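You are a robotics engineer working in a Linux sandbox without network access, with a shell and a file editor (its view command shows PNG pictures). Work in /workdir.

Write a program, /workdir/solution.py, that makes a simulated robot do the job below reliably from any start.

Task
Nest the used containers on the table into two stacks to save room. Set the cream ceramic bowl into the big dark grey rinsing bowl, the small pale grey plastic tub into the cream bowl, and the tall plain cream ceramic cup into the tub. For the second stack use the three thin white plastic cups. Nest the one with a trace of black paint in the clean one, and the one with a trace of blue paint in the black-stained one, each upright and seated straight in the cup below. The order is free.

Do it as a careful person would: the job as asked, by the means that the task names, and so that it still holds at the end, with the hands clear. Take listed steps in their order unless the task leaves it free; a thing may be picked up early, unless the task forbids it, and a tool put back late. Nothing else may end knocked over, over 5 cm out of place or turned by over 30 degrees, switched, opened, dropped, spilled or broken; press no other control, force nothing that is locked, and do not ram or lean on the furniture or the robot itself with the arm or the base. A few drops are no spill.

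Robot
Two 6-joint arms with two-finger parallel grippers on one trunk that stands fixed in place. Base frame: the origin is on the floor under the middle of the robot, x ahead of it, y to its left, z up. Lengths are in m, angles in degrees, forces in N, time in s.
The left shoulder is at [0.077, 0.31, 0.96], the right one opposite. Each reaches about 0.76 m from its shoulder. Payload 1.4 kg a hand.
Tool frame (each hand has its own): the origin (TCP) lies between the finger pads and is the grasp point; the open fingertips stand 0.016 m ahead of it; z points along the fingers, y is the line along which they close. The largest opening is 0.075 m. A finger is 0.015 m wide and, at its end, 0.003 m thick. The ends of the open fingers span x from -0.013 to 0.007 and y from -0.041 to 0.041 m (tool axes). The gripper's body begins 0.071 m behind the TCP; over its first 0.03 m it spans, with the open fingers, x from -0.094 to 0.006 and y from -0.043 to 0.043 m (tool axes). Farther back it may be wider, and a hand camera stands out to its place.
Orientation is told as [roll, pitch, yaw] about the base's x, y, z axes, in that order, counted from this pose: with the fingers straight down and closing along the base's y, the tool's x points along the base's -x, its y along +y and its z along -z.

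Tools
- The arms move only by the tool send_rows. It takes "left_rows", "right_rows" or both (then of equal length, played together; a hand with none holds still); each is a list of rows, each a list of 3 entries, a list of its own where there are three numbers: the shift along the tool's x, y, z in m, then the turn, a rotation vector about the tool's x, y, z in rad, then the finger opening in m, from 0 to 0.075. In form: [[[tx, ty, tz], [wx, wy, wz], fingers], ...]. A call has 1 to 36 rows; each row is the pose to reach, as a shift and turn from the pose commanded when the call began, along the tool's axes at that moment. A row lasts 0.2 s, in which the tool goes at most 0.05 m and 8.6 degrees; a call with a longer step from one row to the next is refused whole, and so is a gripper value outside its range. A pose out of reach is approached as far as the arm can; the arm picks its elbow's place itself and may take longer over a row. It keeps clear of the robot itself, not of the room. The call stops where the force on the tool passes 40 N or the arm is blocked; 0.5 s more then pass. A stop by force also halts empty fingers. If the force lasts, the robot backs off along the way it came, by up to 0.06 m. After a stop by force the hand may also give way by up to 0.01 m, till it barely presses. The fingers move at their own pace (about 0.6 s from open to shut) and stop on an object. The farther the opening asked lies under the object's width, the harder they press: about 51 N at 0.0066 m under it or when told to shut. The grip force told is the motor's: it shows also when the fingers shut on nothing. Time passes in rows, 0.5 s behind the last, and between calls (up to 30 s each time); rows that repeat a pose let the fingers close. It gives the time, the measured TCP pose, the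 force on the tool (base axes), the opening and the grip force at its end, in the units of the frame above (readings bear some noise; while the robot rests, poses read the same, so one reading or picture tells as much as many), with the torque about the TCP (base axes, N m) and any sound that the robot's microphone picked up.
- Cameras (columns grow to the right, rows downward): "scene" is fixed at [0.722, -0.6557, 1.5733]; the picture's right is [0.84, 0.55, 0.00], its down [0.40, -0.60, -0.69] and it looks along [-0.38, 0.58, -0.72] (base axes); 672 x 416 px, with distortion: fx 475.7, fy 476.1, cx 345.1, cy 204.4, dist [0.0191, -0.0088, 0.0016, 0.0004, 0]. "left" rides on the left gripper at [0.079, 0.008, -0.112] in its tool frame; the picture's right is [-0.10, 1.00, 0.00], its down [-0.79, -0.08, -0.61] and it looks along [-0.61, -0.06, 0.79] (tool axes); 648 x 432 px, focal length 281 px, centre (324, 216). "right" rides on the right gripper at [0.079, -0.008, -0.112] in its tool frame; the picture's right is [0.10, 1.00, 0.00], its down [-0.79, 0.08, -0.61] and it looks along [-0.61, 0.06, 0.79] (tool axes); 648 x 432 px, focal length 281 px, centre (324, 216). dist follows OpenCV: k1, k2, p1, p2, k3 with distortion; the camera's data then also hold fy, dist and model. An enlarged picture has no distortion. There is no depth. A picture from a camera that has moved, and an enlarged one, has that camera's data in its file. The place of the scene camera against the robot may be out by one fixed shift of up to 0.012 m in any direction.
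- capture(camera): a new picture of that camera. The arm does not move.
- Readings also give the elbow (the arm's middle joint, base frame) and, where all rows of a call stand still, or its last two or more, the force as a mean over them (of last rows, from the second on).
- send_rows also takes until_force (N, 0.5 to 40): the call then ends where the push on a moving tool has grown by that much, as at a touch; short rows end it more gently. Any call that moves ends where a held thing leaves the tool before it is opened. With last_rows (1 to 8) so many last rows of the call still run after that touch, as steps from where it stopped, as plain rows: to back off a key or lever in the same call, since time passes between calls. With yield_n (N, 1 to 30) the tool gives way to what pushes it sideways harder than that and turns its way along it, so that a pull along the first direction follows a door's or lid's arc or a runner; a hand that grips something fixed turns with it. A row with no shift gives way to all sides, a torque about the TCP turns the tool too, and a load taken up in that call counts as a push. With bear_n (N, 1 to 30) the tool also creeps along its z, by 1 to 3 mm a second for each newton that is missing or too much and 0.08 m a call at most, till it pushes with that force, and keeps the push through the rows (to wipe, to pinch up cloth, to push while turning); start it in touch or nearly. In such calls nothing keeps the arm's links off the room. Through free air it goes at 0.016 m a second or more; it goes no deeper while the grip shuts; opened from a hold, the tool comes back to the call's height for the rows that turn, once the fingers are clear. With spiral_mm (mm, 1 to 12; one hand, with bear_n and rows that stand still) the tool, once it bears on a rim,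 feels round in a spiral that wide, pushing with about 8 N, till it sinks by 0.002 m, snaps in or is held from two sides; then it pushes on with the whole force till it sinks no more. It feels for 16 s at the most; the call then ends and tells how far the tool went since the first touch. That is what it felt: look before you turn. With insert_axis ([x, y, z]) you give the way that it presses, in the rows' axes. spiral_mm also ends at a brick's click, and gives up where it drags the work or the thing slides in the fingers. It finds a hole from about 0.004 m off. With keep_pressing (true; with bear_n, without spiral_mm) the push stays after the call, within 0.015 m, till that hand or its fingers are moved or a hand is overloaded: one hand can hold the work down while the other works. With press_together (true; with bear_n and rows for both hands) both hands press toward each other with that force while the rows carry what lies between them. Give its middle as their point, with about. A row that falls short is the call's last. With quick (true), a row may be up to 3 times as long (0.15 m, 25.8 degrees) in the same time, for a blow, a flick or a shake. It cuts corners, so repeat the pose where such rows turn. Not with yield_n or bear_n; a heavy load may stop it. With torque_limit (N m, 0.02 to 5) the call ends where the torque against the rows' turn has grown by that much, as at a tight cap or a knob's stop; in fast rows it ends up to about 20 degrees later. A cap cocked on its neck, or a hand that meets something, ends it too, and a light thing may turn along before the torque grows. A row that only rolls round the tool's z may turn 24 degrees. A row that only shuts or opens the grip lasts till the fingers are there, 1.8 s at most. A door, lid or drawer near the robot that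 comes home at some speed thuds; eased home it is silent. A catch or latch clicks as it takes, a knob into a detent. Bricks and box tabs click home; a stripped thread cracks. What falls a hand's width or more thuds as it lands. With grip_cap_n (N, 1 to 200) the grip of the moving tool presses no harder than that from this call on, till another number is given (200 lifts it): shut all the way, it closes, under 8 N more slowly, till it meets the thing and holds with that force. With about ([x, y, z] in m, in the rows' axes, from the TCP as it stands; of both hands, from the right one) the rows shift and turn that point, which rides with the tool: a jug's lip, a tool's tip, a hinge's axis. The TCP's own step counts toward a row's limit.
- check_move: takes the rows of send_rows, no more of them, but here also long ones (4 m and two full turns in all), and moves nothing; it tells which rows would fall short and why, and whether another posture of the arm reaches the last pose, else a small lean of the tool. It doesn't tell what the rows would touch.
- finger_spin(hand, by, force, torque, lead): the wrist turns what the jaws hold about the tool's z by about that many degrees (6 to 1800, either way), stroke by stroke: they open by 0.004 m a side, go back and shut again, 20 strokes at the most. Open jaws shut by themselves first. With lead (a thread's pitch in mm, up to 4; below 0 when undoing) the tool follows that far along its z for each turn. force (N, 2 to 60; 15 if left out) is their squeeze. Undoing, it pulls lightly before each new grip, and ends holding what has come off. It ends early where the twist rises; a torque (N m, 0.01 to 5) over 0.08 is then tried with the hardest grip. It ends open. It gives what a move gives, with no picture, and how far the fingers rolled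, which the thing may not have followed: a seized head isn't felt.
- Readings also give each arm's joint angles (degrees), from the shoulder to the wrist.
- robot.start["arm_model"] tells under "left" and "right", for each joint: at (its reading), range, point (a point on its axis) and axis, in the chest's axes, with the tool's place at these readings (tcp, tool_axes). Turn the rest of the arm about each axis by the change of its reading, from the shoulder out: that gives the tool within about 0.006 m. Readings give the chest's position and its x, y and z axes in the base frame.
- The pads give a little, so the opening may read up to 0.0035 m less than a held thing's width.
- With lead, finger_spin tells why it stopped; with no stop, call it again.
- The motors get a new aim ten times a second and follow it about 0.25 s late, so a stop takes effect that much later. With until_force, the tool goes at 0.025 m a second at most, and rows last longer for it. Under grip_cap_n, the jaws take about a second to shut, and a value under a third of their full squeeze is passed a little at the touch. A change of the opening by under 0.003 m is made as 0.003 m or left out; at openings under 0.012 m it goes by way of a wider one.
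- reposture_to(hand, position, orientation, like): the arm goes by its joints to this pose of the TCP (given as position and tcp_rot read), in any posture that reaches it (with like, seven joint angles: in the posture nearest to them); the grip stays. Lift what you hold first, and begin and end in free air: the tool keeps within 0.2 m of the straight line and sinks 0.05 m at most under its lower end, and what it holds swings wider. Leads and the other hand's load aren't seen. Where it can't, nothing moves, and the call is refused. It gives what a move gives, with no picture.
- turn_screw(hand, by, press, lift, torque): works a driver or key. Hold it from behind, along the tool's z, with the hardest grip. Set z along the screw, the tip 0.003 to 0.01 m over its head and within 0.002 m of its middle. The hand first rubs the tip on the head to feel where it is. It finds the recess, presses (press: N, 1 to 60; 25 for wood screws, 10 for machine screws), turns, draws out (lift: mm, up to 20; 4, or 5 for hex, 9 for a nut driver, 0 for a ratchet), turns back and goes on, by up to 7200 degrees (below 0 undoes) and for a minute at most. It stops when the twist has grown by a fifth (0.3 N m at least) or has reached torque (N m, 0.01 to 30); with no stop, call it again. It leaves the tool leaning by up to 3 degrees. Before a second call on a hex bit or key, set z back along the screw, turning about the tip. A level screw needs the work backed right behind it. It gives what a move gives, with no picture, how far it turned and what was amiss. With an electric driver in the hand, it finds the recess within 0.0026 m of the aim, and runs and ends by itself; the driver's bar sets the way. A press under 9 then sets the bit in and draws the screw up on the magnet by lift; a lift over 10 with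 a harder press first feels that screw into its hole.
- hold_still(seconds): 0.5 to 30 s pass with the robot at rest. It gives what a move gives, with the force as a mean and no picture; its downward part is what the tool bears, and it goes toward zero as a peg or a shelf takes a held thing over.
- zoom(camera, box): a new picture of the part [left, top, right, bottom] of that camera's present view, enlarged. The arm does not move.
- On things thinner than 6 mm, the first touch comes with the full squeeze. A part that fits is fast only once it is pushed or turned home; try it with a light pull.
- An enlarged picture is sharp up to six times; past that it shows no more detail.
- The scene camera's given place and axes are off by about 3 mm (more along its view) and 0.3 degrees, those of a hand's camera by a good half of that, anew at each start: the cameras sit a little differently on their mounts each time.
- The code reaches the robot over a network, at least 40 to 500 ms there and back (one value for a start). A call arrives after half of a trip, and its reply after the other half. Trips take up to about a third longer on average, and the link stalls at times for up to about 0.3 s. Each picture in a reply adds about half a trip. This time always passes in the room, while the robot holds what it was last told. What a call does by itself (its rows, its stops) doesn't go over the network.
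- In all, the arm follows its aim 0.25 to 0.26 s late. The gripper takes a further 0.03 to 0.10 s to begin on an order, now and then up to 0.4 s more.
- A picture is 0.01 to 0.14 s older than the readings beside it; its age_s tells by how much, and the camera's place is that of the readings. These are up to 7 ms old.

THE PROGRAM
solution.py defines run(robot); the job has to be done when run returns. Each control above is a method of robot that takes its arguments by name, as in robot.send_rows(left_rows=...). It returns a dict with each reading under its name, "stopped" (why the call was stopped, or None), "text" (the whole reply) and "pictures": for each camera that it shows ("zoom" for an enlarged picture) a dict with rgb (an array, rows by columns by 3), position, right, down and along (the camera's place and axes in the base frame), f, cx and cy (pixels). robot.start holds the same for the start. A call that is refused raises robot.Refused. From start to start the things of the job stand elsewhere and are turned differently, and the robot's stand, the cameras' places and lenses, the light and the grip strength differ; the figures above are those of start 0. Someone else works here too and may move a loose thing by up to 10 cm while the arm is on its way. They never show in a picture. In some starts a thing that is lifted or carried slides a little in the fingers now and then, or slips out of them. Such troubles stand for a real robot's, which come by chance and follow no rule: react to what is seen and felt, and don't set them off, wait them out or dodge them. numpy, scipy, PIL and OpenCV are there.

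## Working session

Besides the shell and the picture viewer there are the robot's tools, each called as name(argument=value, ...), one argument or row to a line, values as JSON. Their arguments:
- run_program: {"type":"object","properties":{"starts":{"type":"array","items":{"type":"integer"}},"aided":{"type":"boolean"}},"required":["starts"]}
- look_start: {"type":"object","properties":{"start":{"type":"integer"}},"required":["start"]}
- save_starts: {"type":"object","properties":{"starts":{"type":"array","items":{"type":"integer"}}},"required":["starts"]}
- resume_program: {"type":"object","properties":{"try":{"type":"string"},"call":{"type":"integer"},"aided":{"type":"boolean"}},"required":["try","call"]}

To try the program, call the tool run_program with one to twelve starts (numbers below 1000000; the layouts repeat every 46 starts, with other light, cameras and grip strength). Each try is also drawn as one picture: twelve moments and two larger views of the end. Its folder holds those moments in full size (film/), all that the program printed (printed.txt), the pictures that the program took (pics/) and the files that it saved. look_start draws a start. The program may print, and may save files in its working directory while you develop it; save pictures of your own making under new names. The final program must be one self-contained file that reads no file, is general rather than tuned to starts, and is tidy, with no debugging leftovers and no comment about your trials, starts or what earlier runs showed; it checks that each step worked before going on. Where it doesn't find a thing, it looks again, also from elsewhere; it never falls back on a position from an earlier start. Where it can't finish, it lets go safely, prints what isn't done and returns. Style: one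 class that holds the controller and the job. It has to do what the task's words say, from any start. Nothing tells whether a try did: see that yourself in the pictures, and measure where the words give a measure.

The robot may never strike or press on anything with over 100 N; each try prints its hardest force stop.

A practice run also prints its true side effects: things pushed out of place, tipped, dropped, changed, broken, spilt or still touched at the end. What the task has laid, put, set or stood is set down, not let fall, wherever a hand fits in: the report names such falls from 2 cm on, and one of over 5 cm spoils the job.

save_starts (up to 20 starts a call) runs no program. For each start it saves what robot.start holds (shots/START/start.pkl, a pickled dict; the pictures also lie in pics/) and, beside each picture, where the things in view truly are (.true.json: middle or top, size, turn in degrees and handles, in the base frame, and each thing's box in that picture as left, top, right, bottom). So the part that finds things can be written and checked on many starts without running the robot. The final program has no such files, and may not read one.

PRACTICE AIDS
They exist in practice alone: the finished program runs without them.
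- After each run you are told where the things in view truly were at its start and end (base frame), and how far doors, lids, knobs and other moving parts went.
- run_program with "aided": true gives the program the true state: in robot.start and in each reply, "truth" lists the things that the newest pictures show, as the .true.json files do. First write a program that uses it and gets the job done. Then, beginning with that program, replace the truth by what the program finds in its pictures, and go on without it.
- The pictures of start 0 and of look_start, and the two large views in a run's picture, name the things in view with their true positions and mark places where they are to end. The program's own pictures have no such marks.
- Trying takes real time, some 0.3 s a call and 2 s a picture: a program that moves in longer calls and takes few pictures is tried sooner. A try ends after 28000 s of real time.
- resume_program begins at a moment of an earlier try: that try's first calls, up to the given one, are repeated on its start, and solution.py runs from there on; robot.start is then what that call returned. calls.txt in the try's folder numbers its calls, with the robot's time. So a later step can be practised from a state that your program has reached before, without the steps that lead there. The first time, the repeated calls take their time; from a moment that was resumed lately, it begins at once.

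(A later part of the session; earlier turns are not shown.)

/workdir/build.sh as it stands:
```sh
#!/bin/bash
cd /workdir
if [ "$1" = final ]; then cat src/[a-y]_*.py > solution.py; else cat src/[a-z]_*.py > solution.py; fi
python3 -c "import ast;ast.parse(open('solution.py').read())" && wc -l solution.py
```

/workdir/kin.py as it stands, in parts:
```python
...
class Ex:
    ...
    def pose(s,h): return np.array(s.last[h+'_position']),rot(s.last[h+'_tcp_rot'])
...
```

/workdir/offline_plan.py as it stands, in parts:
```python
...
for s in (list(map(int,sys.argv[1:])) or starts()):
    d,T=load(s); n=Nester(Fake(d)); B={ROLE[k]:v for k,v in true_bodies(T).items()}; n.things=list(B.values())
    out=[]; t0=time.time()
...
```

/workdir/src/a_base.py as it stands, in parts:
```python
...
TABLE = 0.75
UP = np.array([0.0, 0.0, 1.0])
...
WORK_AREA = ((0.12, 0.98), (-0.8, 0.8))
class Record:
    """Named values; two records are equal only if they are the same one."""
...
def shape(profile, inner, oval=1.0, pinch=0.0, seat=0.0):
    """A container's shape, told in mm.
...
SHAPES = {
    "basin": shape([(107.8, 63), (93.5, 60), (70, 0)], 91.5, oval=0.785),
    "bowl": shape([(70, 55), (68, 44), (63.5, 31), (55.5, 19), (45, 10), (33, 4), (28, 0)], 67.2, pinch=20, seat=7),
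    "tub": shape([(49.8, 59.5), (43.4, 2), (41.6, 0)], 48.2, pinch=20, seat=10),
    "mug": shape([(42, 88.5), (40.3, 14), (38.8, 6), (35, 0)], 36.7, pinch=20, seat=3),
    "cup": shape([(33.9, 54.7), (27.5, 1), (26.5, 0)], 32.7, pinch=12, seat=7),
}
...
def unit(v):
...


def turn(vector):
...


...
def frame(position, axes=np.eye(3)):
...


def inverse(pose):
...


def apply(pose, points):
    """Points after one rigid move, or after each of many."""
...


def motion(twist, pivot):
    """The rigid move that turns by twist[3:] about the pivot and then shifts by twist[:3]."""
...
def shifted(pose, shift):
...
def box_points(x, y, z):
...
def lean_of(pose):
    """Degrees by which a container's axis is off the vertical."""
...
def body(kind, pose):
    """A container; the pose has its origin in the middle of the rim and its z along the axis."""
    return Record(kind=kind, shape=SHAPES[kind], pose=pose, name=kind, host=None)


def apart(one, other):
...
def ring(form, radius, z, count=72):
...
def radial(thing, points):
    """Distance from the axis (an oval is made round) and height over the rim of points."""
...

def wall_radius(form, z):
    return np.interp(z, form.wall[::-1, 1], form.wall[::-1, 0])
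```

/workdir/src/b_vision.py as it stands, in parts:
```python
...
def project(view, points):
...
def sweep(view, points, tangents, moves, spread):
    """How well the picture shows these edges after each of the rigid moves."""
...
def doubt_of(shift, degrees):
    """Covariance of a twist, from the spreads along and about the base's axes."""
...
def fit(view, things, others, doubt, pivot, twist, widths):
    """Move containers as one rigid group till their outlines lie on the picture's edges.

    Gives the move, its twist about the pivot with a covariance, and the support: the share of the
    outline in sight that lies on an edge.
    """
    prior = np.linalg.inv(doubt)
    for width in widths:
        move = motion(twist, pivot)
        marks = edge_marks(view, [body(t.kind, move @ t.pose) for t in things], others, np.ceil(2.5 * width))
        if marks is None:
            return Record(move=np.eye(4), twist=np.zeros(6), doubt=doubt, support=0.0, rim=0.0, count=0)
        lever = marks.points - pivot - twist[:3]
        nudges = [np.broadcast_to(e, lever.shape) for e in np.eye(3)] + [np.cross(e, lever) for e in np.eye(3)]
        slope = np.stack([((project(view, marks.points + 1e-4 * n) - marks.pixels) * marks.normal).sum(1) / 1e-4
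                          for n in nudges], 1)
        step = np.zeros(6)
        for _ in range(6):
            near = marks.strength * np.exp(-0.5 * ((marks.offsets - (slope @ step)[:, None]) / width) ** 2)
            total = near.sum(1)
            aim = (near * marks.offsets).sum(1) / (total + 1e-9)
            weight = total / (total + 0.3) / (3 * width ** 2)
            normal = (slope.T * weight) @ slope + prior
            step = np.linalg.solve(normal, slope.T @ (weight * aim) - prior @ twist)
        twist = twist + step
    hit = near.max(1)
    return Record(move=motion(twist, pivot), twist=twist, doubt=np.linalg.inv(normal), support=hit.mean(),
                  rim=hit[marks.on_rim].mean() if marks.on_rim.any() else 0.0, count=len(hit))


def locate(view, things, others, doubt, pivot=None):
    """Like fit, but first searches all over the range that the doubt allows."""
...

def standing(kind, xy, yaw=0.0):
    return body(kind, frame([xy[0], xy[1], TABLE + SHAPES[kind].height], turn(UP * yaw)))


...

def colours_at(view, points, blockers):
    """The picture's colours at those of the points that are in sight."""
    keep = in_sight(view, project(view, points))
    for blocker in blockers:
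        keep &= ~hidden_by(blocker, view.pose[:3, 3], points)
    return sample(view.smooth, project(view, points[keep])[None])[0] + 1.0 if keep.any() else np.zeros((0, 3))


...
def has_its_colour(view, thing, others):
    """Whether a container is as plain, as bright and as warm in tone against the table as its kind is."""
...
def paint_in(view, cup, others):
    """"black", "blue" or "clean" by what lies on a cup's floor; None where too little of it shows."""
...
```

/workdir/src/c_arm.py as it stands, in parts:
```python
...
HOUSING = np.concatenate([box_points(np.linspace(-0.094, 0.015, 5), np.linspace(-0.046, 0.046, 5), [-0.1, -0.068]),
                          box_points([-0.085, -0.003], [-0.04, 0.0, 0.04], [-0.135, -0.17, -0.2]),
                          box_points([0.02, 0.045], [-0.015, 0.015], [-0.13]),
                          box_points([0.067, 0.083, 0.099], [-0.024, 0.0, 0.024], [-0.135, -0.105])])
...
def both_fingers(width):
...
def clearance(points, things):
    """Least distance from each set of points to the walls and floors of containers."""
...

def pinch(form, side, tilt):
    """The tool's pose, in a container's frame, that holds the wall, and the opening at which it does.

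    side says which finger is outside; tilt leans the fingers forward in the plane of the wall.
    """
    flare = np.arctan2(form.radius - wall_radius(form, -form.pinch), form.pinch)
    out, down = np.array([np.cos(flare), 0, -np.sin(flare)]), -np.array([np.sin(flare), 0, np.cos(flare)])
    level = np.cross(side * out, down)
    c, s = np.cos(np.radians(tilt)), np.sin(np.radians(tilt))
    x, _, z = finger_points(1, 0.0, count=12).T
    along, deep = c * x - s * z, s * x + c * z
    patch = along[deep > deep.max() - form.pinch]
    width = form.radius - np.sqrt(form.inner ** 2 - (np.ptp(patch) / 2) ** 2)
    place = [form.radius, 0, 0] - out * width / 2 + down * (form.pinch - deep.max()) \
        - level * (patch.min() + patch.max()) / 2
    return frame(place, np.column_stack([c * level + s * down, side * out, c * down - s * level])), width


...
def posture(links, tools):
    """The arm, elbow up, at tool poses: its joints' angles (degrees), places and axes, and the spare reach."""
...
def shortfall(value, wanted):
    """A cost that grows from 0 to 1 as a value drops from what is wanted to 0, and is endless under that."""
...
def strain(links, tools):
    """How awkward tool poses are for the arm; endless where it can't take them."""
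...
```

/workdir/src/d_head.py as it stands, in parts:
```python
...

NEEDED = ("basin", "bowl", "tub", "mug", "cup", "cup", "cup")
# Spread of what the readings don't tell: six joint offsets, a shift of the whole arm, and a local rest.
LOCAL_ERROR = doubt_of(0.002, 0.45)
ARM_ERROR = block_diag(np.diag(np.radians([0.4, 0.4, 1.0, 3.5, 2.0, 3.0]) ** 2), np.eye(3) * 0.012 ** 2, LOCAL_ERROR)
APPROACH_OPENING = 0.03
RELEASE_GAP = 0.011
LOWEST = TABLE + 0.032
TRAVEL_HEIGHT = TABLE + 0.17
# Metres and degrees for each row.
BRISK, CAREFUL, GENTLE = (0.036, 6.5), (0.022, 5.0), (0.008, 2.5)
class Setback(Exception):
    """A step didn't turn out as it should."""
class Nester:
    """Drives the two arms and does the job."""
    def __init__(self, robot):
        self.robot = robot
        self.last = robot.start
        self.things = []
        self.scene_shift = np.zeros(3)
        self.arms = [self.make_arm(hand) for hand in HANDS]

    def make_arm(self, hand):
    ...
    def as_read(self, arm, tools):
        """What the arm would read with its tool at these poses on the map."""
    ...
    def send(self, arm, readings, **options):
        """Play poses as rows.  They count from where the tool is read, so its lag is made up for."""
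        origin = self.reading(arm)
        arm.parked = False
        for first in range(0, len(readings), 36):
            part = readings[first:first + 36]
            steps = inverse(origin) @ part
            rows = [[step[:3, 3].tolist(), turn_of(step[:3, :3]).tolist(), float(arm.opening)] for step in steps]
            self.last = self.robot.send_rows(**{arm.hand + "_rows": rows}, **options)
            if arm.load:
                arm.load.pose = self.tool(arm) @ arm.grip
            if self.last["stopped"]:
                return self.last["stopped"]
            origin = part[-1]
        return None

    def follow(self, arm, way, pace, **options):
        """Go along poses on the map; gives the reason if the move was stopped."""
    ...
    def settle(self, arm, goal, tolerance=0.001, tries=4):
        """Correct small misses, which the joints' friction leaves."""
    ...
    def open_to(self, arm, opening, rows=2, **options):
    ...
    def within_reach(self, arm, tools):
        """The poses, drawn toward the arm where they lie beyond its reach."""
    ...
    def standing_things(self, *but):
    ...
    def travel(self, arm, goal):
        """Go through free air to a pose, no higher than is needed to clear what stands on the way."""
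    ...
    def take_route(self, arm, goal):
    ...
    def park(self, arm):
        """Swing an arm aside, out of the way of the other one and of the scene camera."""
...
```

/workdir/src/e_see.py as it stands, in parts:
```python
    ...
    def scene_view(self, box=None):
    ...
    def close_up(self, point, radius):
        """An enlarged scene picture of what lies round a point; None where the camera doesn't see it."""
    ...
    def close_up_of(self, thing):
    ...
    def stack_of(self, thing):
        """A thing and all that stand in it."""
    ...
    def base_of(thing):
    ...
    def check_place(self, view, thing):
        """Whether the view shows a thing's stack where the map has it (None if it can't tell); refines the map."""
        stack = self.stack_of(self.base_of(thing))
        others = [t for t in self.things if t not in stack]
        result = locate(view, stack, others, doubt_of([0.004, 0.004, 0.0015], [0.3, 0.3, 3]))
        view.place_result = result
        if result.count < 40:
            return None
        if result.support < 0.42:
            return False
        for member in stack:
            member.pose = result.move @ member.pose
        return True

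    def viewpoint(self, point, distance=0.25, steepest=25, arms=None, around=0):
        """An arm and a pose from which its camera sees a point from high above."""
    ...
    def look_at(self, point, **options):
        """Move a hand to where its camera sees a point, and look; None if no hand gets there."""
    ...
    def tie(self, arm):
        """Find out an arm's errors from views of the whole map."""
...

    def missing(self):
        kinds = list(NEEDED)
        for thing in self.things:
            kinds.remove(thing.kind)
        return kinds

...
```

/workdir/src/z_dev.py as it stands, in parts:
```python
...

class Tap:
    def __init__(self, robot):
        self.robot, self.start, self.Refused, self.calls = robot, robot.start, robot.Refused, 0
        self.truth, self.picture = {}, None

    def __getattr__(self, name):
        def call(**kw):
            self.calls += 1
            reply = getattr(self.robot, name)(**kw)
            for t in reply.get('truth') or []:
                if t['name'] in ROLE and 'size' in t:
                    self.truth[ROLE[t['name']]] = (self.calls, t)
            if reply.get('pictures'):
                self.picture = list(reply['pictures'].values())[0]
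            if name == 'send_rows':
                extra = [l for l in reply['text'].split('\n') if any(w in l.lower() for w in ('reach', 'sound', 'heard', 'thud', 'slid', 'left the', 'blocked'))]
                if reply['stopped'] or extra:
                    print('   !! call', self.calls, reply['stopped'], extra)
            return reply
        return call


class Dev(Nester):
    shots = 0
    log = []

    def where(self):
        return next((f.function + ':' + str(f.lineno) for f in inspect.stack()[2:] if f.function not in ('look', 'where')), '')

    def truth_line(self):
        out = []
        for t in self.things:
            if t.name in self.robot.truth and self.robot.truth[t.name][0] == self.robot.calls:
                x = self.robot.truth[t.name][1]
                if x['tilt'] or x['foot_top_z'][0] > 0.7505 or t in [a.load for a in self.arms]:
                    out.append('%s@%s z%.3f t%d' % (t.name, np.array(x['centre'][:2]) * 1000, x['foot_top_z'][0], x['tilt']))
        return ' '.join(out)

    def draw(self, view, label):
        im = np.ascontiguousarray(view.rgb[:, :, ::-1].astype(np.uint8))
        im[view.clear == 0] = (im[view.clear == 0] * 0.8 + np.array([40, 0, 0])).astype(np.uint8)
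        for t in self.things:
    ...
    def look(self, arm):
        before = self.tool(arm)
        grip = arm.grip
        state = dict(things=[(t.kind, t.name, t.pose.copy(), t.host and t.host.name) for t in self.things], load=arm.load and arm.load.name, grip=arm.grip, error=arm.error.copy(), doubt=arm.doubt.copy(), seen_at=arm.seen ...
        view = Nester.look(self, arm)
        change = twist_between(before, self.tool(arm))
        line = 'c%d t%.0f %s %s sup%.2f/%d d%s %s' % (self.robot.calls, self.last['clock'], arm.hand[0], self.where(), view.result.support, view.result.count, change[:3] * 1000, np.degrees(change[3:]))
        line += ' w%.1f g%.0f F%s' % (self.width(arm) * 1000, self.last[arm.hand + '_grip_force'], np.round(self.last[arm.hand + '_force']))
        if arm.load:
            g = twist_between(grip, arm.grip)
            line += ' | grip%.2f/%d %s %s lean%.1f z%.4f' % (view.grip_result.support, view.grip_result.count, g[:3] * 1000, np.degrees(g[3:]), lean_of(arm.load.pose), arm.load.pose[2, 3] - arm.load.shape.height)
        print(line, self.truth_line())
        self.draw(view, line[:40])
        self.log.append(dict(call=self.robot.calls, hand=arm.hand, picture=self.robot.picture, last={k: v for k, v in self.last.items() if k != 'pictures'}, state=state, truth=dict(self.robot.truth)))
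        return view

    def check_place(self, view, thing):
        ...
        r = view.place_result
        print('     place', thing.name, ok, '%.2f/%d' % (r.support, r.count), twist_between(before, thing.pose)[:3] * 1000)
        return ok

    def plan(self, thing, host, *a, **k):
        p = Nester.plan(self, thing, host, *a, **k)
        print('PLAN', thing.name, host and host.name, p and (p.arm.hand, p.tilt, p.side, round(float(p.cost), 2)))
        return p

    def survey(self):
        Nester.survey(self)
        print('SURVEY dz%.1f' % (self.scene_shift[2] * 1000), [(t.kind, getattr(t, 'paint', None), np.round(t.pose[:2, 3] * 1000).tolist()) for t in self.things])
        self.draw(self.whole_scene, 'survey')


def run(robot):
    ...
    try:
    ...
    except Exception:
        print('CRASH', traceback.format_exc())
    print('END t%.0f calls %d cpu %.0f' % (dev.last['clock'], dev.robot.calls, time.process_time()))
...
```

View /workdir/pics/m.png

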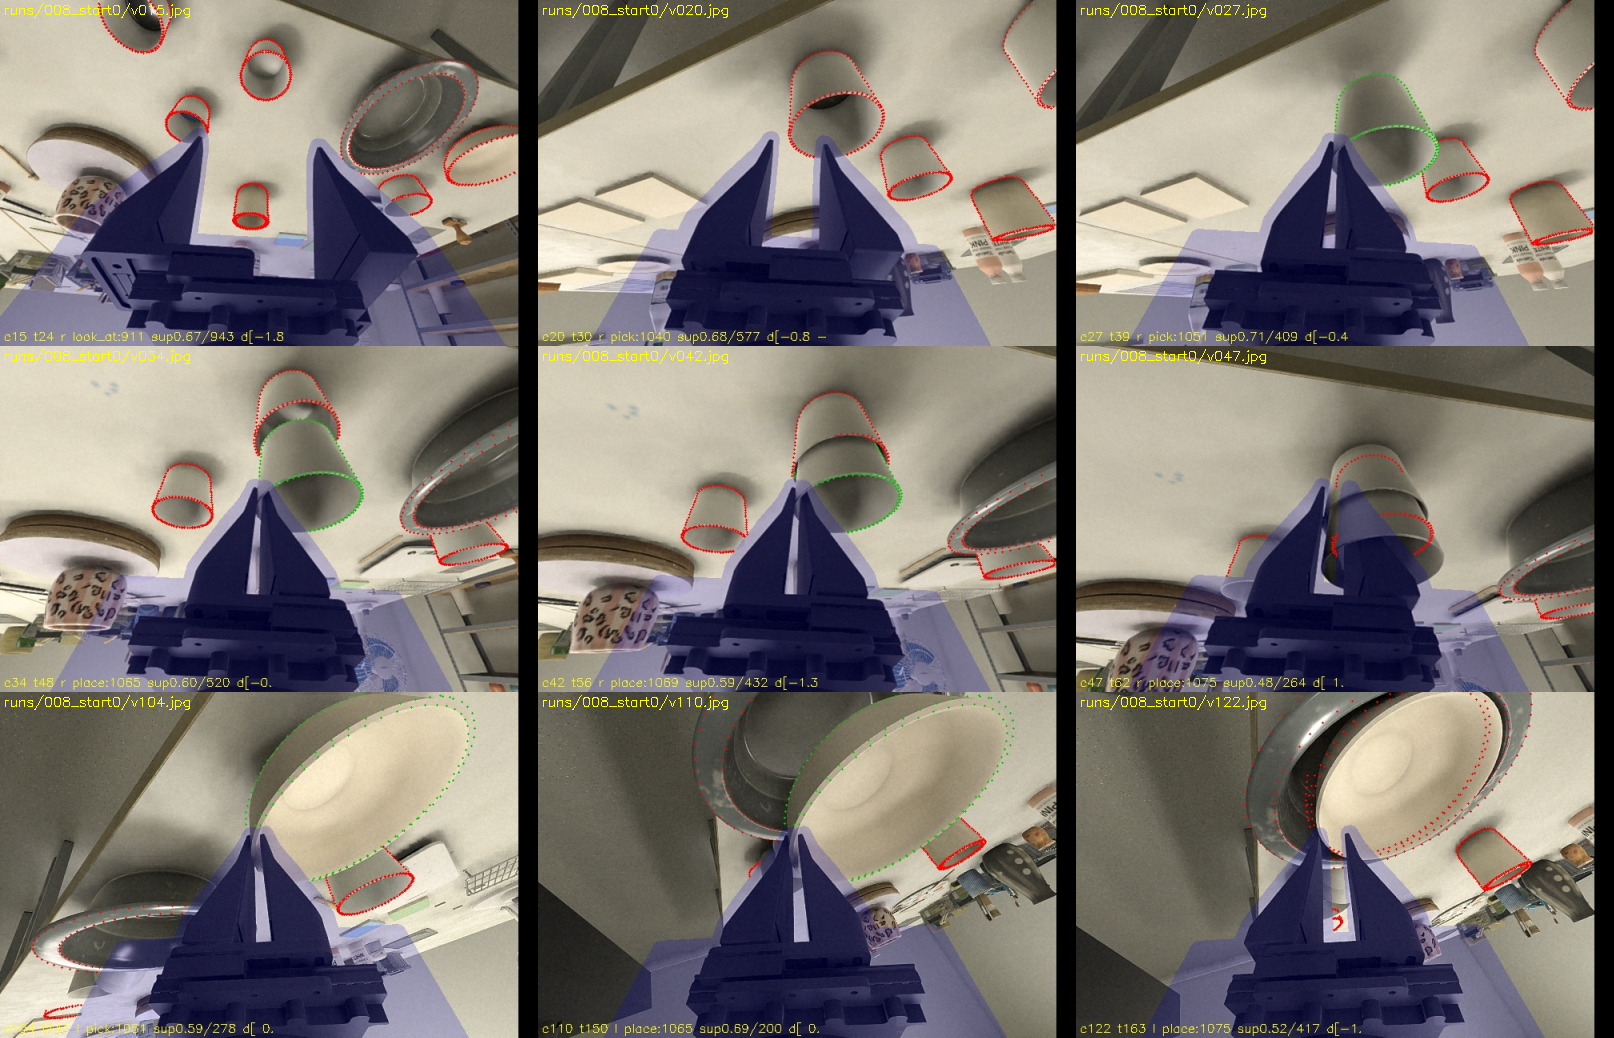

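```bash
cd /workdir && python3 - <<'E'
s=open('src/a_base.py').read()
s=s.replace('''67.2, pinch=20, seat=7)''','''67.2, pinch=24, seat=12)''').replace('''48.2, pinch=20, seat=10)''','''48.2, pinch=22, seat=14)''').replace('''36.7, pinch=20, seat=3)''','''36.7, pinch=22, seat=6)''').replace('''pinch=12, seat=7)''','''pinch=18, seat=29)''')
s=s.replace('''pose=pose, name=kind, host=None)''','''pose=pose, name=kind, host=None, paint=None)''')
s=s.replace('''def wall_radius(form, z):
    return np.interp(z, form.wall[::-1, 1], form.wall[::-1, 0])
''','''def wall_radius(form, z):
    return np.interp(z, form.wall[::-1, 1], form.wall[::-1, 0])


def foot_of(thing):
    return apply(thing.pose, -UP * thing.shape.height)


def moved(things, move):
    return [body(thing.kind, move @ thing.pose) for thing in things]
''')
open('src/a_base.py','w').write(s)

s=open('src/b_vision.py').read()
s=s.replace("[body(t.kind, move @ t.pose) for t in things]","moved(things, move)")
a=s.index('def standing('); b=s.index('def colours_at(')
s=s[:a]+'''def standing(kind):
    return body(kind, frame(UP * (TABLE + SHAPES[kind].height)))


def stood_up(pose, form, eye):
    """A pose that was seen from an eye, slid along the line of sight till it stands upright on the table."""
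    share = (TABLE + form.height - eye[2]) / (pose[2, 3] - eye[2])
    return frame(eye + share * (pose[:3, 3] - eye), turn(UP * np.arctan2(pose[1, 0], pose[0, 0])))


def candidates(view, stack, count, area, known):
    """The likeliest level moves that bring a stack to where the view shows one like it, the best first."""
    top = stack[-1]
    form, pivot = top.shape, top.pose[:3, 3]
    oval = form.oval < 1
    step = 0.007 if oval else 0.0035
    xs, ys = (np.arange(low, high, step) for low, high in area)
    grid = box_points(xs, ys, [pivot[2]])
    pixels = project(view, grid)
    seen = np.all((pixels > 0) & (pixels < view.size), 1)
    for other in known:
        seen &= radial(other, grid)[0] > other.shape.radius
    if not seen.any():
        return []
    distance = np.median(np.linalg.norm(grid[seen] - view.pose[:3, 3], axis=1))
    spread = int(np.clip(round(0.6 * step * view.focal[0] / distance), 1, 8))
    circles = [apply(top.pose, ring(form, r, 0.0, 48)[k::2]) for k, r in enumerate((form.radius, form.inner))]
    tangents = unit(np.concatenate([np.roll(c, -1, 0) - np.roll(c, 1, 0) for c in circles]))
    yaws = np.radians(np.arange(0, 180, 15)) if oval else [0.0]
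    twists = np.array([np.c_[grid - pivot, np.tile(UP * yaw, (len(grid), 1))] for yaw in yaws])
    scores = np.zeros((len(yaws), len(grid)))
    for row, twist in zip(scores, twists):
        row[seen] = sweep(view, np.concatenate(circles), tangents, motion(twist[seen], pivot), spread)
    chart = scores.max(0).reshape(len(ys), len(xs))
    peaks = np.flatnonzero((chart == maximum_filter(chart, 7)) & (chart > 0.15))
    found = []
    for k in peaks[np.argsort(-chart.ravel()[peaks])][:3 * count]:
        move = motion(twists[scores[:, k].argmax(), k], pivot)
        result = fit(view, moved(stack, move), known, doubt_of([0.01, 0.01, 0.005], [0.3, 0.3, 15]), grid[k],
                     np.zeros(6), (1.5 * spread, spread, 1, 1))
        guess = Record(stack=stack, move=result.move @ move, support=result.support, place=grid[k] + result.twist[:3])
        if result.count and all(np.linalg.norm((guess.place - other.place)[:2]) > 0.008 for other in found):
            found.append(guess)
    return sorted(found, key=lambda guess: -guess.support)[:count]


'''+s[b:]
open('src/b_vision.py','w').write(s)

s=open('src/c_arm.py').read()
s=s.replace('''def pinch(form, side, tilt):''','''def flare_of(form):
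    return np.arctan2(form.radius - wall_radius(form, -form.pinch), form.pinch)


def up_the_wall(thing, tool):
    """The direction in which the fingers leave a container's wall."""
    out = unit(apply(inverse(thing.pose), tool[:3, 3]) * [1, 1, 0])
    return thing.pose[:3, :3] @ unit(UP + out * np.tan(flare_of(thing.shape)))


def pinch(form, side, tilt):''')
s=s.replace('''    flare = np.arctan2(form.radius - wall_radius(form, -form.pinch), form.pinch)
    out, down''','''    flare = flare_of(form)
    out, down''')
open('src/c_arm.py','w').write(s)

s=open('src/d_head.py').read()
s=s.replace('''NEEDED = ("basin", "bowl", "tub", "mug", "cup", "cup", "cup")
''','''KINDS = ("basin", "bowl", "tub", "mug", "cup", "cup", "cup")
JOB = (("black", "clean"), ("blue", "black"), ("bowl", "basin"), ("tub", "bowl"), ("mug", "tub"))
''')
s=s.replace('''APPROACH_OPENING = 0.03
RELEASE_GAP = 0.011
LOWEST = TABLE + 0.032
TRAVEL_HEIGHT = TABLE + 0.17''','''APPROACH_GAP = 0.03
RELEASE_GAPS = (0.026, 0.018, 0.012)
EMPTY_WIDTH = 0.0012
TRAVEL_HEIGHT = TABLE + 0.19''')
s=s.replace('''        self.things = []
''','''        self.things = []
        self.lost = [[standing(kind)] for kind in KINDS]
        self.whole_scene = None
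''')
s=s.replace('''            if self.last["stopped"]:
                return self.last["stopped"]
            origin = part[-1]
        return None
''','''            if arm.load and self.width(arm) < EMPTY_WIDTH:
                self.lose([arm.load])
                raise Setback("a container slipped out of the fingers")
            if self.last["stopped"]:
                return self.last["stopped"]
            origin = part[-1]
        return None
''')
open('src/d_head.py','w').write(s)

s=open('src/e_see.py').read()
a=s.index('    def missing(self)')
s=s[:a]+'''    def lose(self, stack):
        """Take a stack off the map."""
        for arm in self.arms:
            if arm.load in stack:
                arm.load = None
        self.things = [thing for thing in self.things if thing not in stack]
        stack[0].host = None
        if len(stack) == 1:
            stack[0].pose = stood_up(stack[0].pose, stack[0].shape, stack[0].pose[:3, 3] + UP)
        self.lost.append(stack)

    def has_room(self, guess):
        return all(apart(guess, t) > 0.9 * (guess.shape.radius * guess.shape.oval + t.shape.radius * t.shape.oval)
                   for t in self.standing_things())

    def identify(self, view, stack):
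        """The move that lays a guessed stack on what the view shows; None if it shows no such stack."""
        result = locate(view, stack, self.things, doubt_of([0.005, 0.005, 0.006], [0.3, 0.3, 8]))
        stack = moved(stack, result.move)
        if result.count > 60 and result.support > (0.55 if len(stack) == 1 else 0.48) \\
                and abs(foot_of(stack[0])[2] - TABLE) < 0.02 and self.has_room(stack[0]) \\
                and has_its_colour(view, stack[-1], self.things + stack[:-1]):
            return result.move
        return None

    def search(self, view, area=WORK_AREA, enlarge=False):
        """Put those of the lost containers on the map that a view shows."""
        guesses = [guess for stack in self.lost for guess in candidates(view, stack, 4, area, self.standing_things())]
        tried = []
        for guess in sorted(guesses, key=lambda g: -g.support):
            stack = moved(guess.stack, guess.move)
            again = any(t.kind == stack[0].kind and apart(t, stack[0]) < 0.004 for t in tried)
            if guess.stack in self.lost and guess.support > 0.3 and self.has_room(stack[0]) and not again:
                tried.append(stack[0])
                near = self.close_up_of(stack[0]) if enlarge else view
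                move = self.identify(near, stack) if near else None
                if move is not None:
                    for thing in guess.stack:
                        thing.pose, thing.seen_in = move @ guess.move @ thing.pose, near
                    self.lost.remove(guess.stack)
                    self.things += guess.stack

    def survey(self):
        """Make the map."""
        for arm in self.arms:
            self.park(arm)
        self.whole_scene = self.scene_view()
        self.search(self.whole_scene, enlarge=True)
        if self.things:
            self.scene_shift = UP * np.median([TABLE - foot_of(thing)[2] for thing in self.things])
            self.whole_scene.pose = shifted(self.whole_scene.pose, self.scene_shift)
        for thing in self.things:
            view = thing.seen_in
            view.pose = shifted(view.pose, self.scene_shift)
            thing.pose = stood_up(shifted(thing.pose, self.scene_shift), thing.shape, view.pose[:3, 3])
            thing.paint = paint_in(view, thing, self.things) if thing.kind == "cup" else None

    def find_lost(self, arm=None, view=None):
        """Look for what is off the map: near its last place first, then everywhere."""
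        for stack in list(self.lost):
            place = stack[0].pose[:3, 3]
            area = [(middle - 0.14, middle + 0.14) for middle in place[:2]]
            if view:
                self.search(view, area)
            if stack in self.lost and arm:
                self.step_back(arm)
                self.search(self.look(arm), area)
            if stack in self.lost:
                near = self.close_up(place, 0.17)
                if near:
                    self.search(near, area, enlarge=True)
        if self.lost:
            raise Setback("lost")
'''
s=s.replace('''        if result.count < 40:
            return None
        if result.support < 0.42:''','''        if result.count < 25:
            return None
        if result.support < 0.42:''')
open('src/e_see.py','w').write(s)
E
cat > src/f_job.py <<'E'

    # ------------------------------------------------------------------------------------------- planning

    def risk(self, arm, tools, opening, things):
        """The cost of tool poses: strain on the arm, and nearness of the gripper to things and to the table."""
        cost = strain(arm.links, self.as_read(arm, tools))
        able = np.isfinite(cost)
        housing, fingers = apply(tools[able], HOUSING), apply(tools[able], both_fingers(opening))
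        cost[able] += 4 * shortfall(clearance(housing, things) - 0.006, 0.025) \
            + 6 * shortfall(housing[..., 2].min(-1) - TABLE - 0.004, 0.05) \
            + 2 * shortfall(clearance(fingers, things) - 0.0005, 0.012)
        return cost

    @staticmethod
    def spun(pose, count=72):
        """A container's pose, turned about its own axis in even steps."""
        return pose @ frame(np.zeros(3), turn(np.outer(np.linspace(0, 2 * np.pi, count, endpoint=False), UP)))

    @staticmethod
    def seat(thing, host):
        """The pose of a thing that stands in its host."""
        return frame(apply(host.pose, UP * (thing.shape.seat - host.shape.height)) + UP * thing.shape.height)

    def pick_costs(self, arm, thing, hold, width):
        tools = self.spun(thing.pose) @ hold
        return tools, self.risk(arm, tools, width + APPROACH_GAP, self.standing_things(thing))

    def place_costs(self, arm, thing, host, hold, width):
        tools = self.spun(self.seat(thing, host)) @ hold
        cost = self.risk(arm, tools, width + RELEASE_GAPS[-1], self.standing_things(thing))
        return tools, cost + 0.5 * strain(arm.links, self.as_read(arm, shifted(tools, 0.07 * UP)))

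    def plan(self, thing, host, arms=None):
        """The best pinch that serves both to lift a thing and to set it into its host."""
        best = None
        for arm in arms or self.arms:
            for tilt in (20, 10, 30, 0, 40, 50, 55, 60, 65, 70):
                for side in (-1, 1):
                    cost = ((tilt - 20) / 30) ** 2 + 0.2 * arm.parked
                    if best and cost > best.cost:
                        continue
                    hold, width = pinch(thing.shape, side, tilt)
                    tools, picks = self.pick_costs(arm, thing, hold, width)
                    cost += picks.min()
                    if cost < (best.cost if best else np.inf):
                        cost += self.place_costs(arm, thing, host, hold, width)[1].min()
                    if cost < (best.cost if best else np.inf):
                        best = Record(cost=cost, arm=arm, width=width, tilt=tilt, side=side,
                                      hold=inverse(thing.pose) @ tools[picks.argmin()])
        return best

    # --------------------------------------------------------------------------------- picking and placing

    def step_back(self, arm):
        """Draw a hand up and toward the robot, from where its camera sees more."""
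        tool = self.tool(arm)
        outward = posture(arm.links, tool).outward
        ways = [shifted(tool, up * UP - back * outward) for up in (0.07, 0.04) for back in (0.08, 0.04, 0.0)]
        ways = self.within_reach(arm, np.array(ways))
        self.take_route(arm, ways[np.isfinite(strain(arm.links, self.as_read(arm, ways))).argmax()])

    def still_there(self, arm, thing):
        """Look whether a thing stands where it stood; if it doesn't, find it anew."""
        view = self.look(arm)
        if self.check_place(view, thing) is False:
            self.lose(self.stack_of(self.base_of(thing)))
            self.find_lost(arm, view)
            return False
        return True

    def pick(self, plan, thing):
        """Pinch a thing and lift it; False if it had been moved."""
        arm, depth = plan.arm, thing.shape.pinch

        def goal(out, back=0.0):
            grasp = thing.pose @ plan.hold
            return self.within_reach(arm, shifted(grasp, out * up_the_wall(thing, grasp) - back * grasp[:3, 2]))

        arm.opening = plan.width + APPROACH_GAP
        self.travel(arm, goal(depth + 0.03, 0.06))
        if not self.still_there(arm, thing):
            return False
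        self.follow(arm, [goal(depth + 0.016)], CAREFUL)
        self.settle(arm, goal(depth + 0.012), 0.003)
        if not self.still_there(arm, thing):
            return False
        self.follow(arm, [goal(depth / 2)], GENTLE)
        self.follow(arm, [goal(0.0)], GENTLE)
        self.settle(arm, goal(0.0), 0.002, 1)
        self.look(arm)
        self.open_to(arm, 0.0, 5)
        if self.width(arm) < EMPTY_WIDTH:
            raise Setback("the fingers shut on nothing")
        arm.load, arm.grip = thing, self.expected_grip(arm, thing, plan.hold)
        thing.host = None
        self.shake_up(arm)
        self.follow(arm, [self.within_reach(arm, shifted(self.tool(arm), 0.035 * UP))], GENTLE)
        self.look(arm)
        return True

    def expected_grip(self, arm, thing, hold):
        """How a thing sits in the fingers that have just shut: they draw its wall to their middle."""
        grip = inverse(self.tool(arm)) @ thing.pose
        grip[1, 3] = inverse(hold)[1, 3]
        return grip

    @staticmethod
    def shake_up(arm):
        """A change of load bends the arm anew."""
        arm.doubt[:6, :6] += np.diag(np.radians([0.05, 0.15, 0.2, 0.6, 0.6, 0.4]) ** 2)

    def place(self, arm, host):
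        """Set the load into its host; False if the host had been moved."""
        thing = arm.load
        tools, costs = self.place_costs(arm, thing, host, inverse(arm.grip), self.width(arm))
        chosen = tools[costs.argmin()]

        def goal(rise):
            axes = chosen[:3, :3] @ arm.grip[:3, :3]
            level = np.cross(axes[:, 2], UP)
            axes = turn(unit(level) * np.arcsin(np.linalg.norm(level))) @ axes
            return frame(self.seat(thing, host)[:3, 3] + rise * UP, axes) @ inverse(arm.grip)

        depth = host.shape.height - thing.shape.seat
        self.travel(arm, self.within_reach(arm, goal(depth + 0.028)))
        if not self.still_there(arm, host):
            return False
        for rise in (0.02, 0.012):
            self.follow(arm, [goal(depth + rise)], GENTLE)
        if not self.still_there(arm, host):
            return False
        for _ in range(6):
            self.follow(arm, [goal(depth + 0.005)], GENTLE)
            miss = foot_of(thing) - apply(self.seat(thing, host), -UP * thing.shape.height)
            if np.linalg.norm(miss[:2]) < 0.001:
                break
        self.note("entry", arm, miss)
        for rise in np.linspace(depth - 0.004, 0.008, int(depth / 0.012) + 1):
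            self.follow(arm, [goal(rise)], GENTLE)
            self.note("down", arm, self.tool(arm)[:3, 3] - goal(rise)[:3, 3])
        self.look(arm)
        self.touch_down(arm, goal(-0.008)[2, 3])
        self.look(arm)
        self.let_go(arm)
        thing.host = host
        view = self.look(arm)
        result = locate(view, [thing], self.things, doubt_of(0.004, [3, 3, 0.1]))
        thing.pose = result.move @ thing.pose
        self.note("result", arm, np.r_[apply(inverse(host.pose), foot_of(thing)) + UP * host.shape.height, lean_of(thing.pose) / 1000, result.support / 10])
        return True

    def note(self, *what):
        pass

    def touch_down(self, arm, lowest):
        """Lower the load in short steps till the tool no longer follows."""
        while self.tool(arm)[2, 3] > lowest:
            before = self.tool(arm)
            self.follow(arm, [shifted(before, -0.003 * UP)], GENTLE)
            self.note("touch", arm, self.tool(arm)[:3, 3] - before[:3, 3])
            if before[2, 3] - self.tool(arm)[2, 3] < 0.0012:
                break

    def let_go(self, arm):
        """Open as far as there is room, and draw the fingers off along the wall."""
        thing, tool, width = arm.load, self.tool(arm), self.width(arm)
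        others = self.standing_things()
        gap = next((gap for gap in RELEASE_GAPS if clearance(apply(tool, both_fingers(width + gap)), others) > 0.003),
                   RELEASE_GAPS[-1])
        arm.load = None
        self.open_to(arm, width + gap, 3)
        self.shake_up(arm)
        clear = self.within_reach(arm, shifted(tool, (thing.shape.pinch + 0.02) * up_the_wall(thing, tool)))
        if self.follow(arm, [clear], GENTLE):
            self.follow(arm, [clear], GENTLE)
        self.follow(arm, [shifted(clear, 0.01 * UP - 0.05 * clear[:3, 2])], CAREFUL)

    def nest(self, thing, host):
        for _ in range(4):
            plan = self.plan(thing, host)
            if plan is None:
                raise Setback("no plan")
            if not plan.arm.tied:
                self.tie(plan.arm)
            elif self.pick(plan, thing):
                break
        for _ in range(3):
            if self.place(plan.arm, host):
                break

    def sort_cups(self):
        cups = [thing for thing in self.things if thing.kind == "cup"]
        for cup in cups:
            if cup.paint is None:
                arm, _ = self.viewpoint(cup.pose[:3, 3])
                if not arm.tied:
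                    self.tie(arm)
                view = self.look_at(cup.pose[:3, 3], arms=[arm])
                for other in cups:
                    if other.paint is None and self.check_place(view, other):
                        other.paint = paint_in(view, other, self.things)
        for cup in cups:
            cup.name = cup.paint

    def run(self):
        self.survey()
        self.sort_cups()
        named = {thing.name: thing for thing in self.things}
        for guest, host in JOB:
            self.nest(named[guest], named[host])
        for arm in self.arms:
            self.park(arm)


def run(robot):
    Nester(robot).run()
E
python3 - <<'E'
s=open('/workdir/src/z_dev.py').read()
s=s.replace('''class Tap:''','''LOG = open('log.txt', 'w')
_print = print


def say(*a):
    _print(*a, file=LOG)
    LOG.flush()


def print(*a):
    _print(*a)
    say(*a)


class Tap:''')
s=s.replace("print(line, self.truth_line())","say(line, self.truth_line())").replace("print('     place'","say('     place'").replace("print('PLAN'","say('PLAN'").replace("print('SURVEY","say('SURVEY")
s=s.replace("print('   !! call', self.calls, reply['stopped'], extra)","say('   !! call', self.calls, reply['stopped'], [e for e in extra if e != reply['stopped']])")
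s=s.replace('''                if x['tilt'] or x['foot_top_z'][0] > 0.7505 or t in [a.load for a in self.arms]:
                    out.append('%s@%s z%.3f t%d' % (t.name, np.array(x['centre'][:2]) * 1000, x['foot_top_z'][0], x['tilt']))''','''                now = (x['centre'], x['tilt'])
                if self.told.setdefault(t.name, now) != now:
                    self.told[t.name] = now
                    out.append('%s@%s z%.3f t%d' % (t.name, np.array(x['centre'][:2]) * 1000, x['centre'][2] - x['size'][2] / 2, x['tilt']))''')
s=s.replace("    log = []\n","    log = []\n    told = {}\n\n    def note(self, what, arm, values):\n        say('       ', 'c%d' % self.robot.calls, what, np.array(values) * 1000, 'F', np.round(self.last[arm.hand + '_force']))\n\n    def lose(self, stack):\n        print('LOSE c%d' % self.robot.calls, [t.name for t in stack])\n        Nester.lose(self, stack)\n")
s=s.replace("not in ('look', 'where')","not in ('look', 'where', 'still_there')")
s=s.replace("print('CRASH', traceback.format_exc())","say(traceback.format_exc())\n        print('CRASH', traceback.format_exc().split('\\n')[-2])")
open('/workdir/src/z_dev.py','w').write(s)
E
./build.sh; sed -i 's/n.things=list(B.values())/n.things=list(B.values()); n.lost=[]/' offline_plan.py; python3 offline_plan.py 6 7 8 10
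```

```text
1364 solution.py
6 black:r t20 s1 c0.0 | blue:r t20 s-1 c0.0 | bowl:l t20 s1 c1.2 | tub:l t60 s-1 c8.8 | mug:r t50 s1 c1.1 0.5
7 black:r t20 s-1 c0.0 | blue:r t20 s-1 c0.0 | bowl:l t20 s1 c1.1 | tub:l t20 s-1 c0.2 | mug:NONE 0.5
8 black:r t20 s-1 c0.0 | blue:r t20 s1 c0.0 | bowl:l t20 s1 c1.6 | tub:l t60 s-1 c9.0 | mug:r t50 s1 c1.0 0.4
10 black:r t20 s-1 c0.0 | blue:r t20 s1 c0.0 | bowl:l t20 s-1 c1.1 | tub:l t20 s-1 c0.2 | mug:r t60 s1 c5.6 0.5
```

run_program(
  starts=[0],
  aided=true,
)

```text
start 0: the program ran to its end; ended at 268 s after 198 calls; force stops 0; side effects: none; picture: runs/009_start0/film.png
truly, at the start (base frame, m): blank bowl middle [0.415, 0.238, 0.778], turned 136.0 degrees; grey rinsing bowl middle [0.399, 0.018, 0.782], turned -172.0 degrees; shard tub middle [0.58, 0.2, 0.78], turned -90.0 degrees; blank cup middle [0.722, -0.139, 0.795], turned 29.0 degrees; black paint cup middle [0.366, -0.374, 0.778], turned 39.0 degrees; mixing cup middle [0.384, -0.209, 0.778], turned -2.0 degrees; blue paint cup middle [0.506, -0.307, 0.778], turned 109.0 degrees
truly, at the end (base frame, m): blank bowl middle [0.401, 0.015, 0.79], turned 101.0 degrees; grey rinsing bowl middle [0.399, 0.014, 0.782], turned -172.0 degrees; shard tub middle [0.398, 0.014, 0.807], turned -120.0 degrees; blank cup middle [0.398, 0.014, 0.826], turned 51.0 degrees; black paint cup middle [0.384, -0.208, 0.81], turned 64.0 degrees; mixing cup middle [0.384, -0.208, 0.778], turned -1.0 degrees; blue paint cup middle [0.384, -0.208, 0.842], turned 126.0 degrees; blank tile middle [0.45, -0.65, 0.754], turned -90.0 degrees
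truly, parts that move: lilac turntable turns from 0 (shut) to 360 (open) degrees: -0 at the start, -0 to -0 on the way, -0 at the end; kitchen scale tare button slides from 0 (shut) to 2 (open) mm: -0 at the start, -0 to -0 on the way, -0 at the end
END t268 calls 198 cpu 30
```

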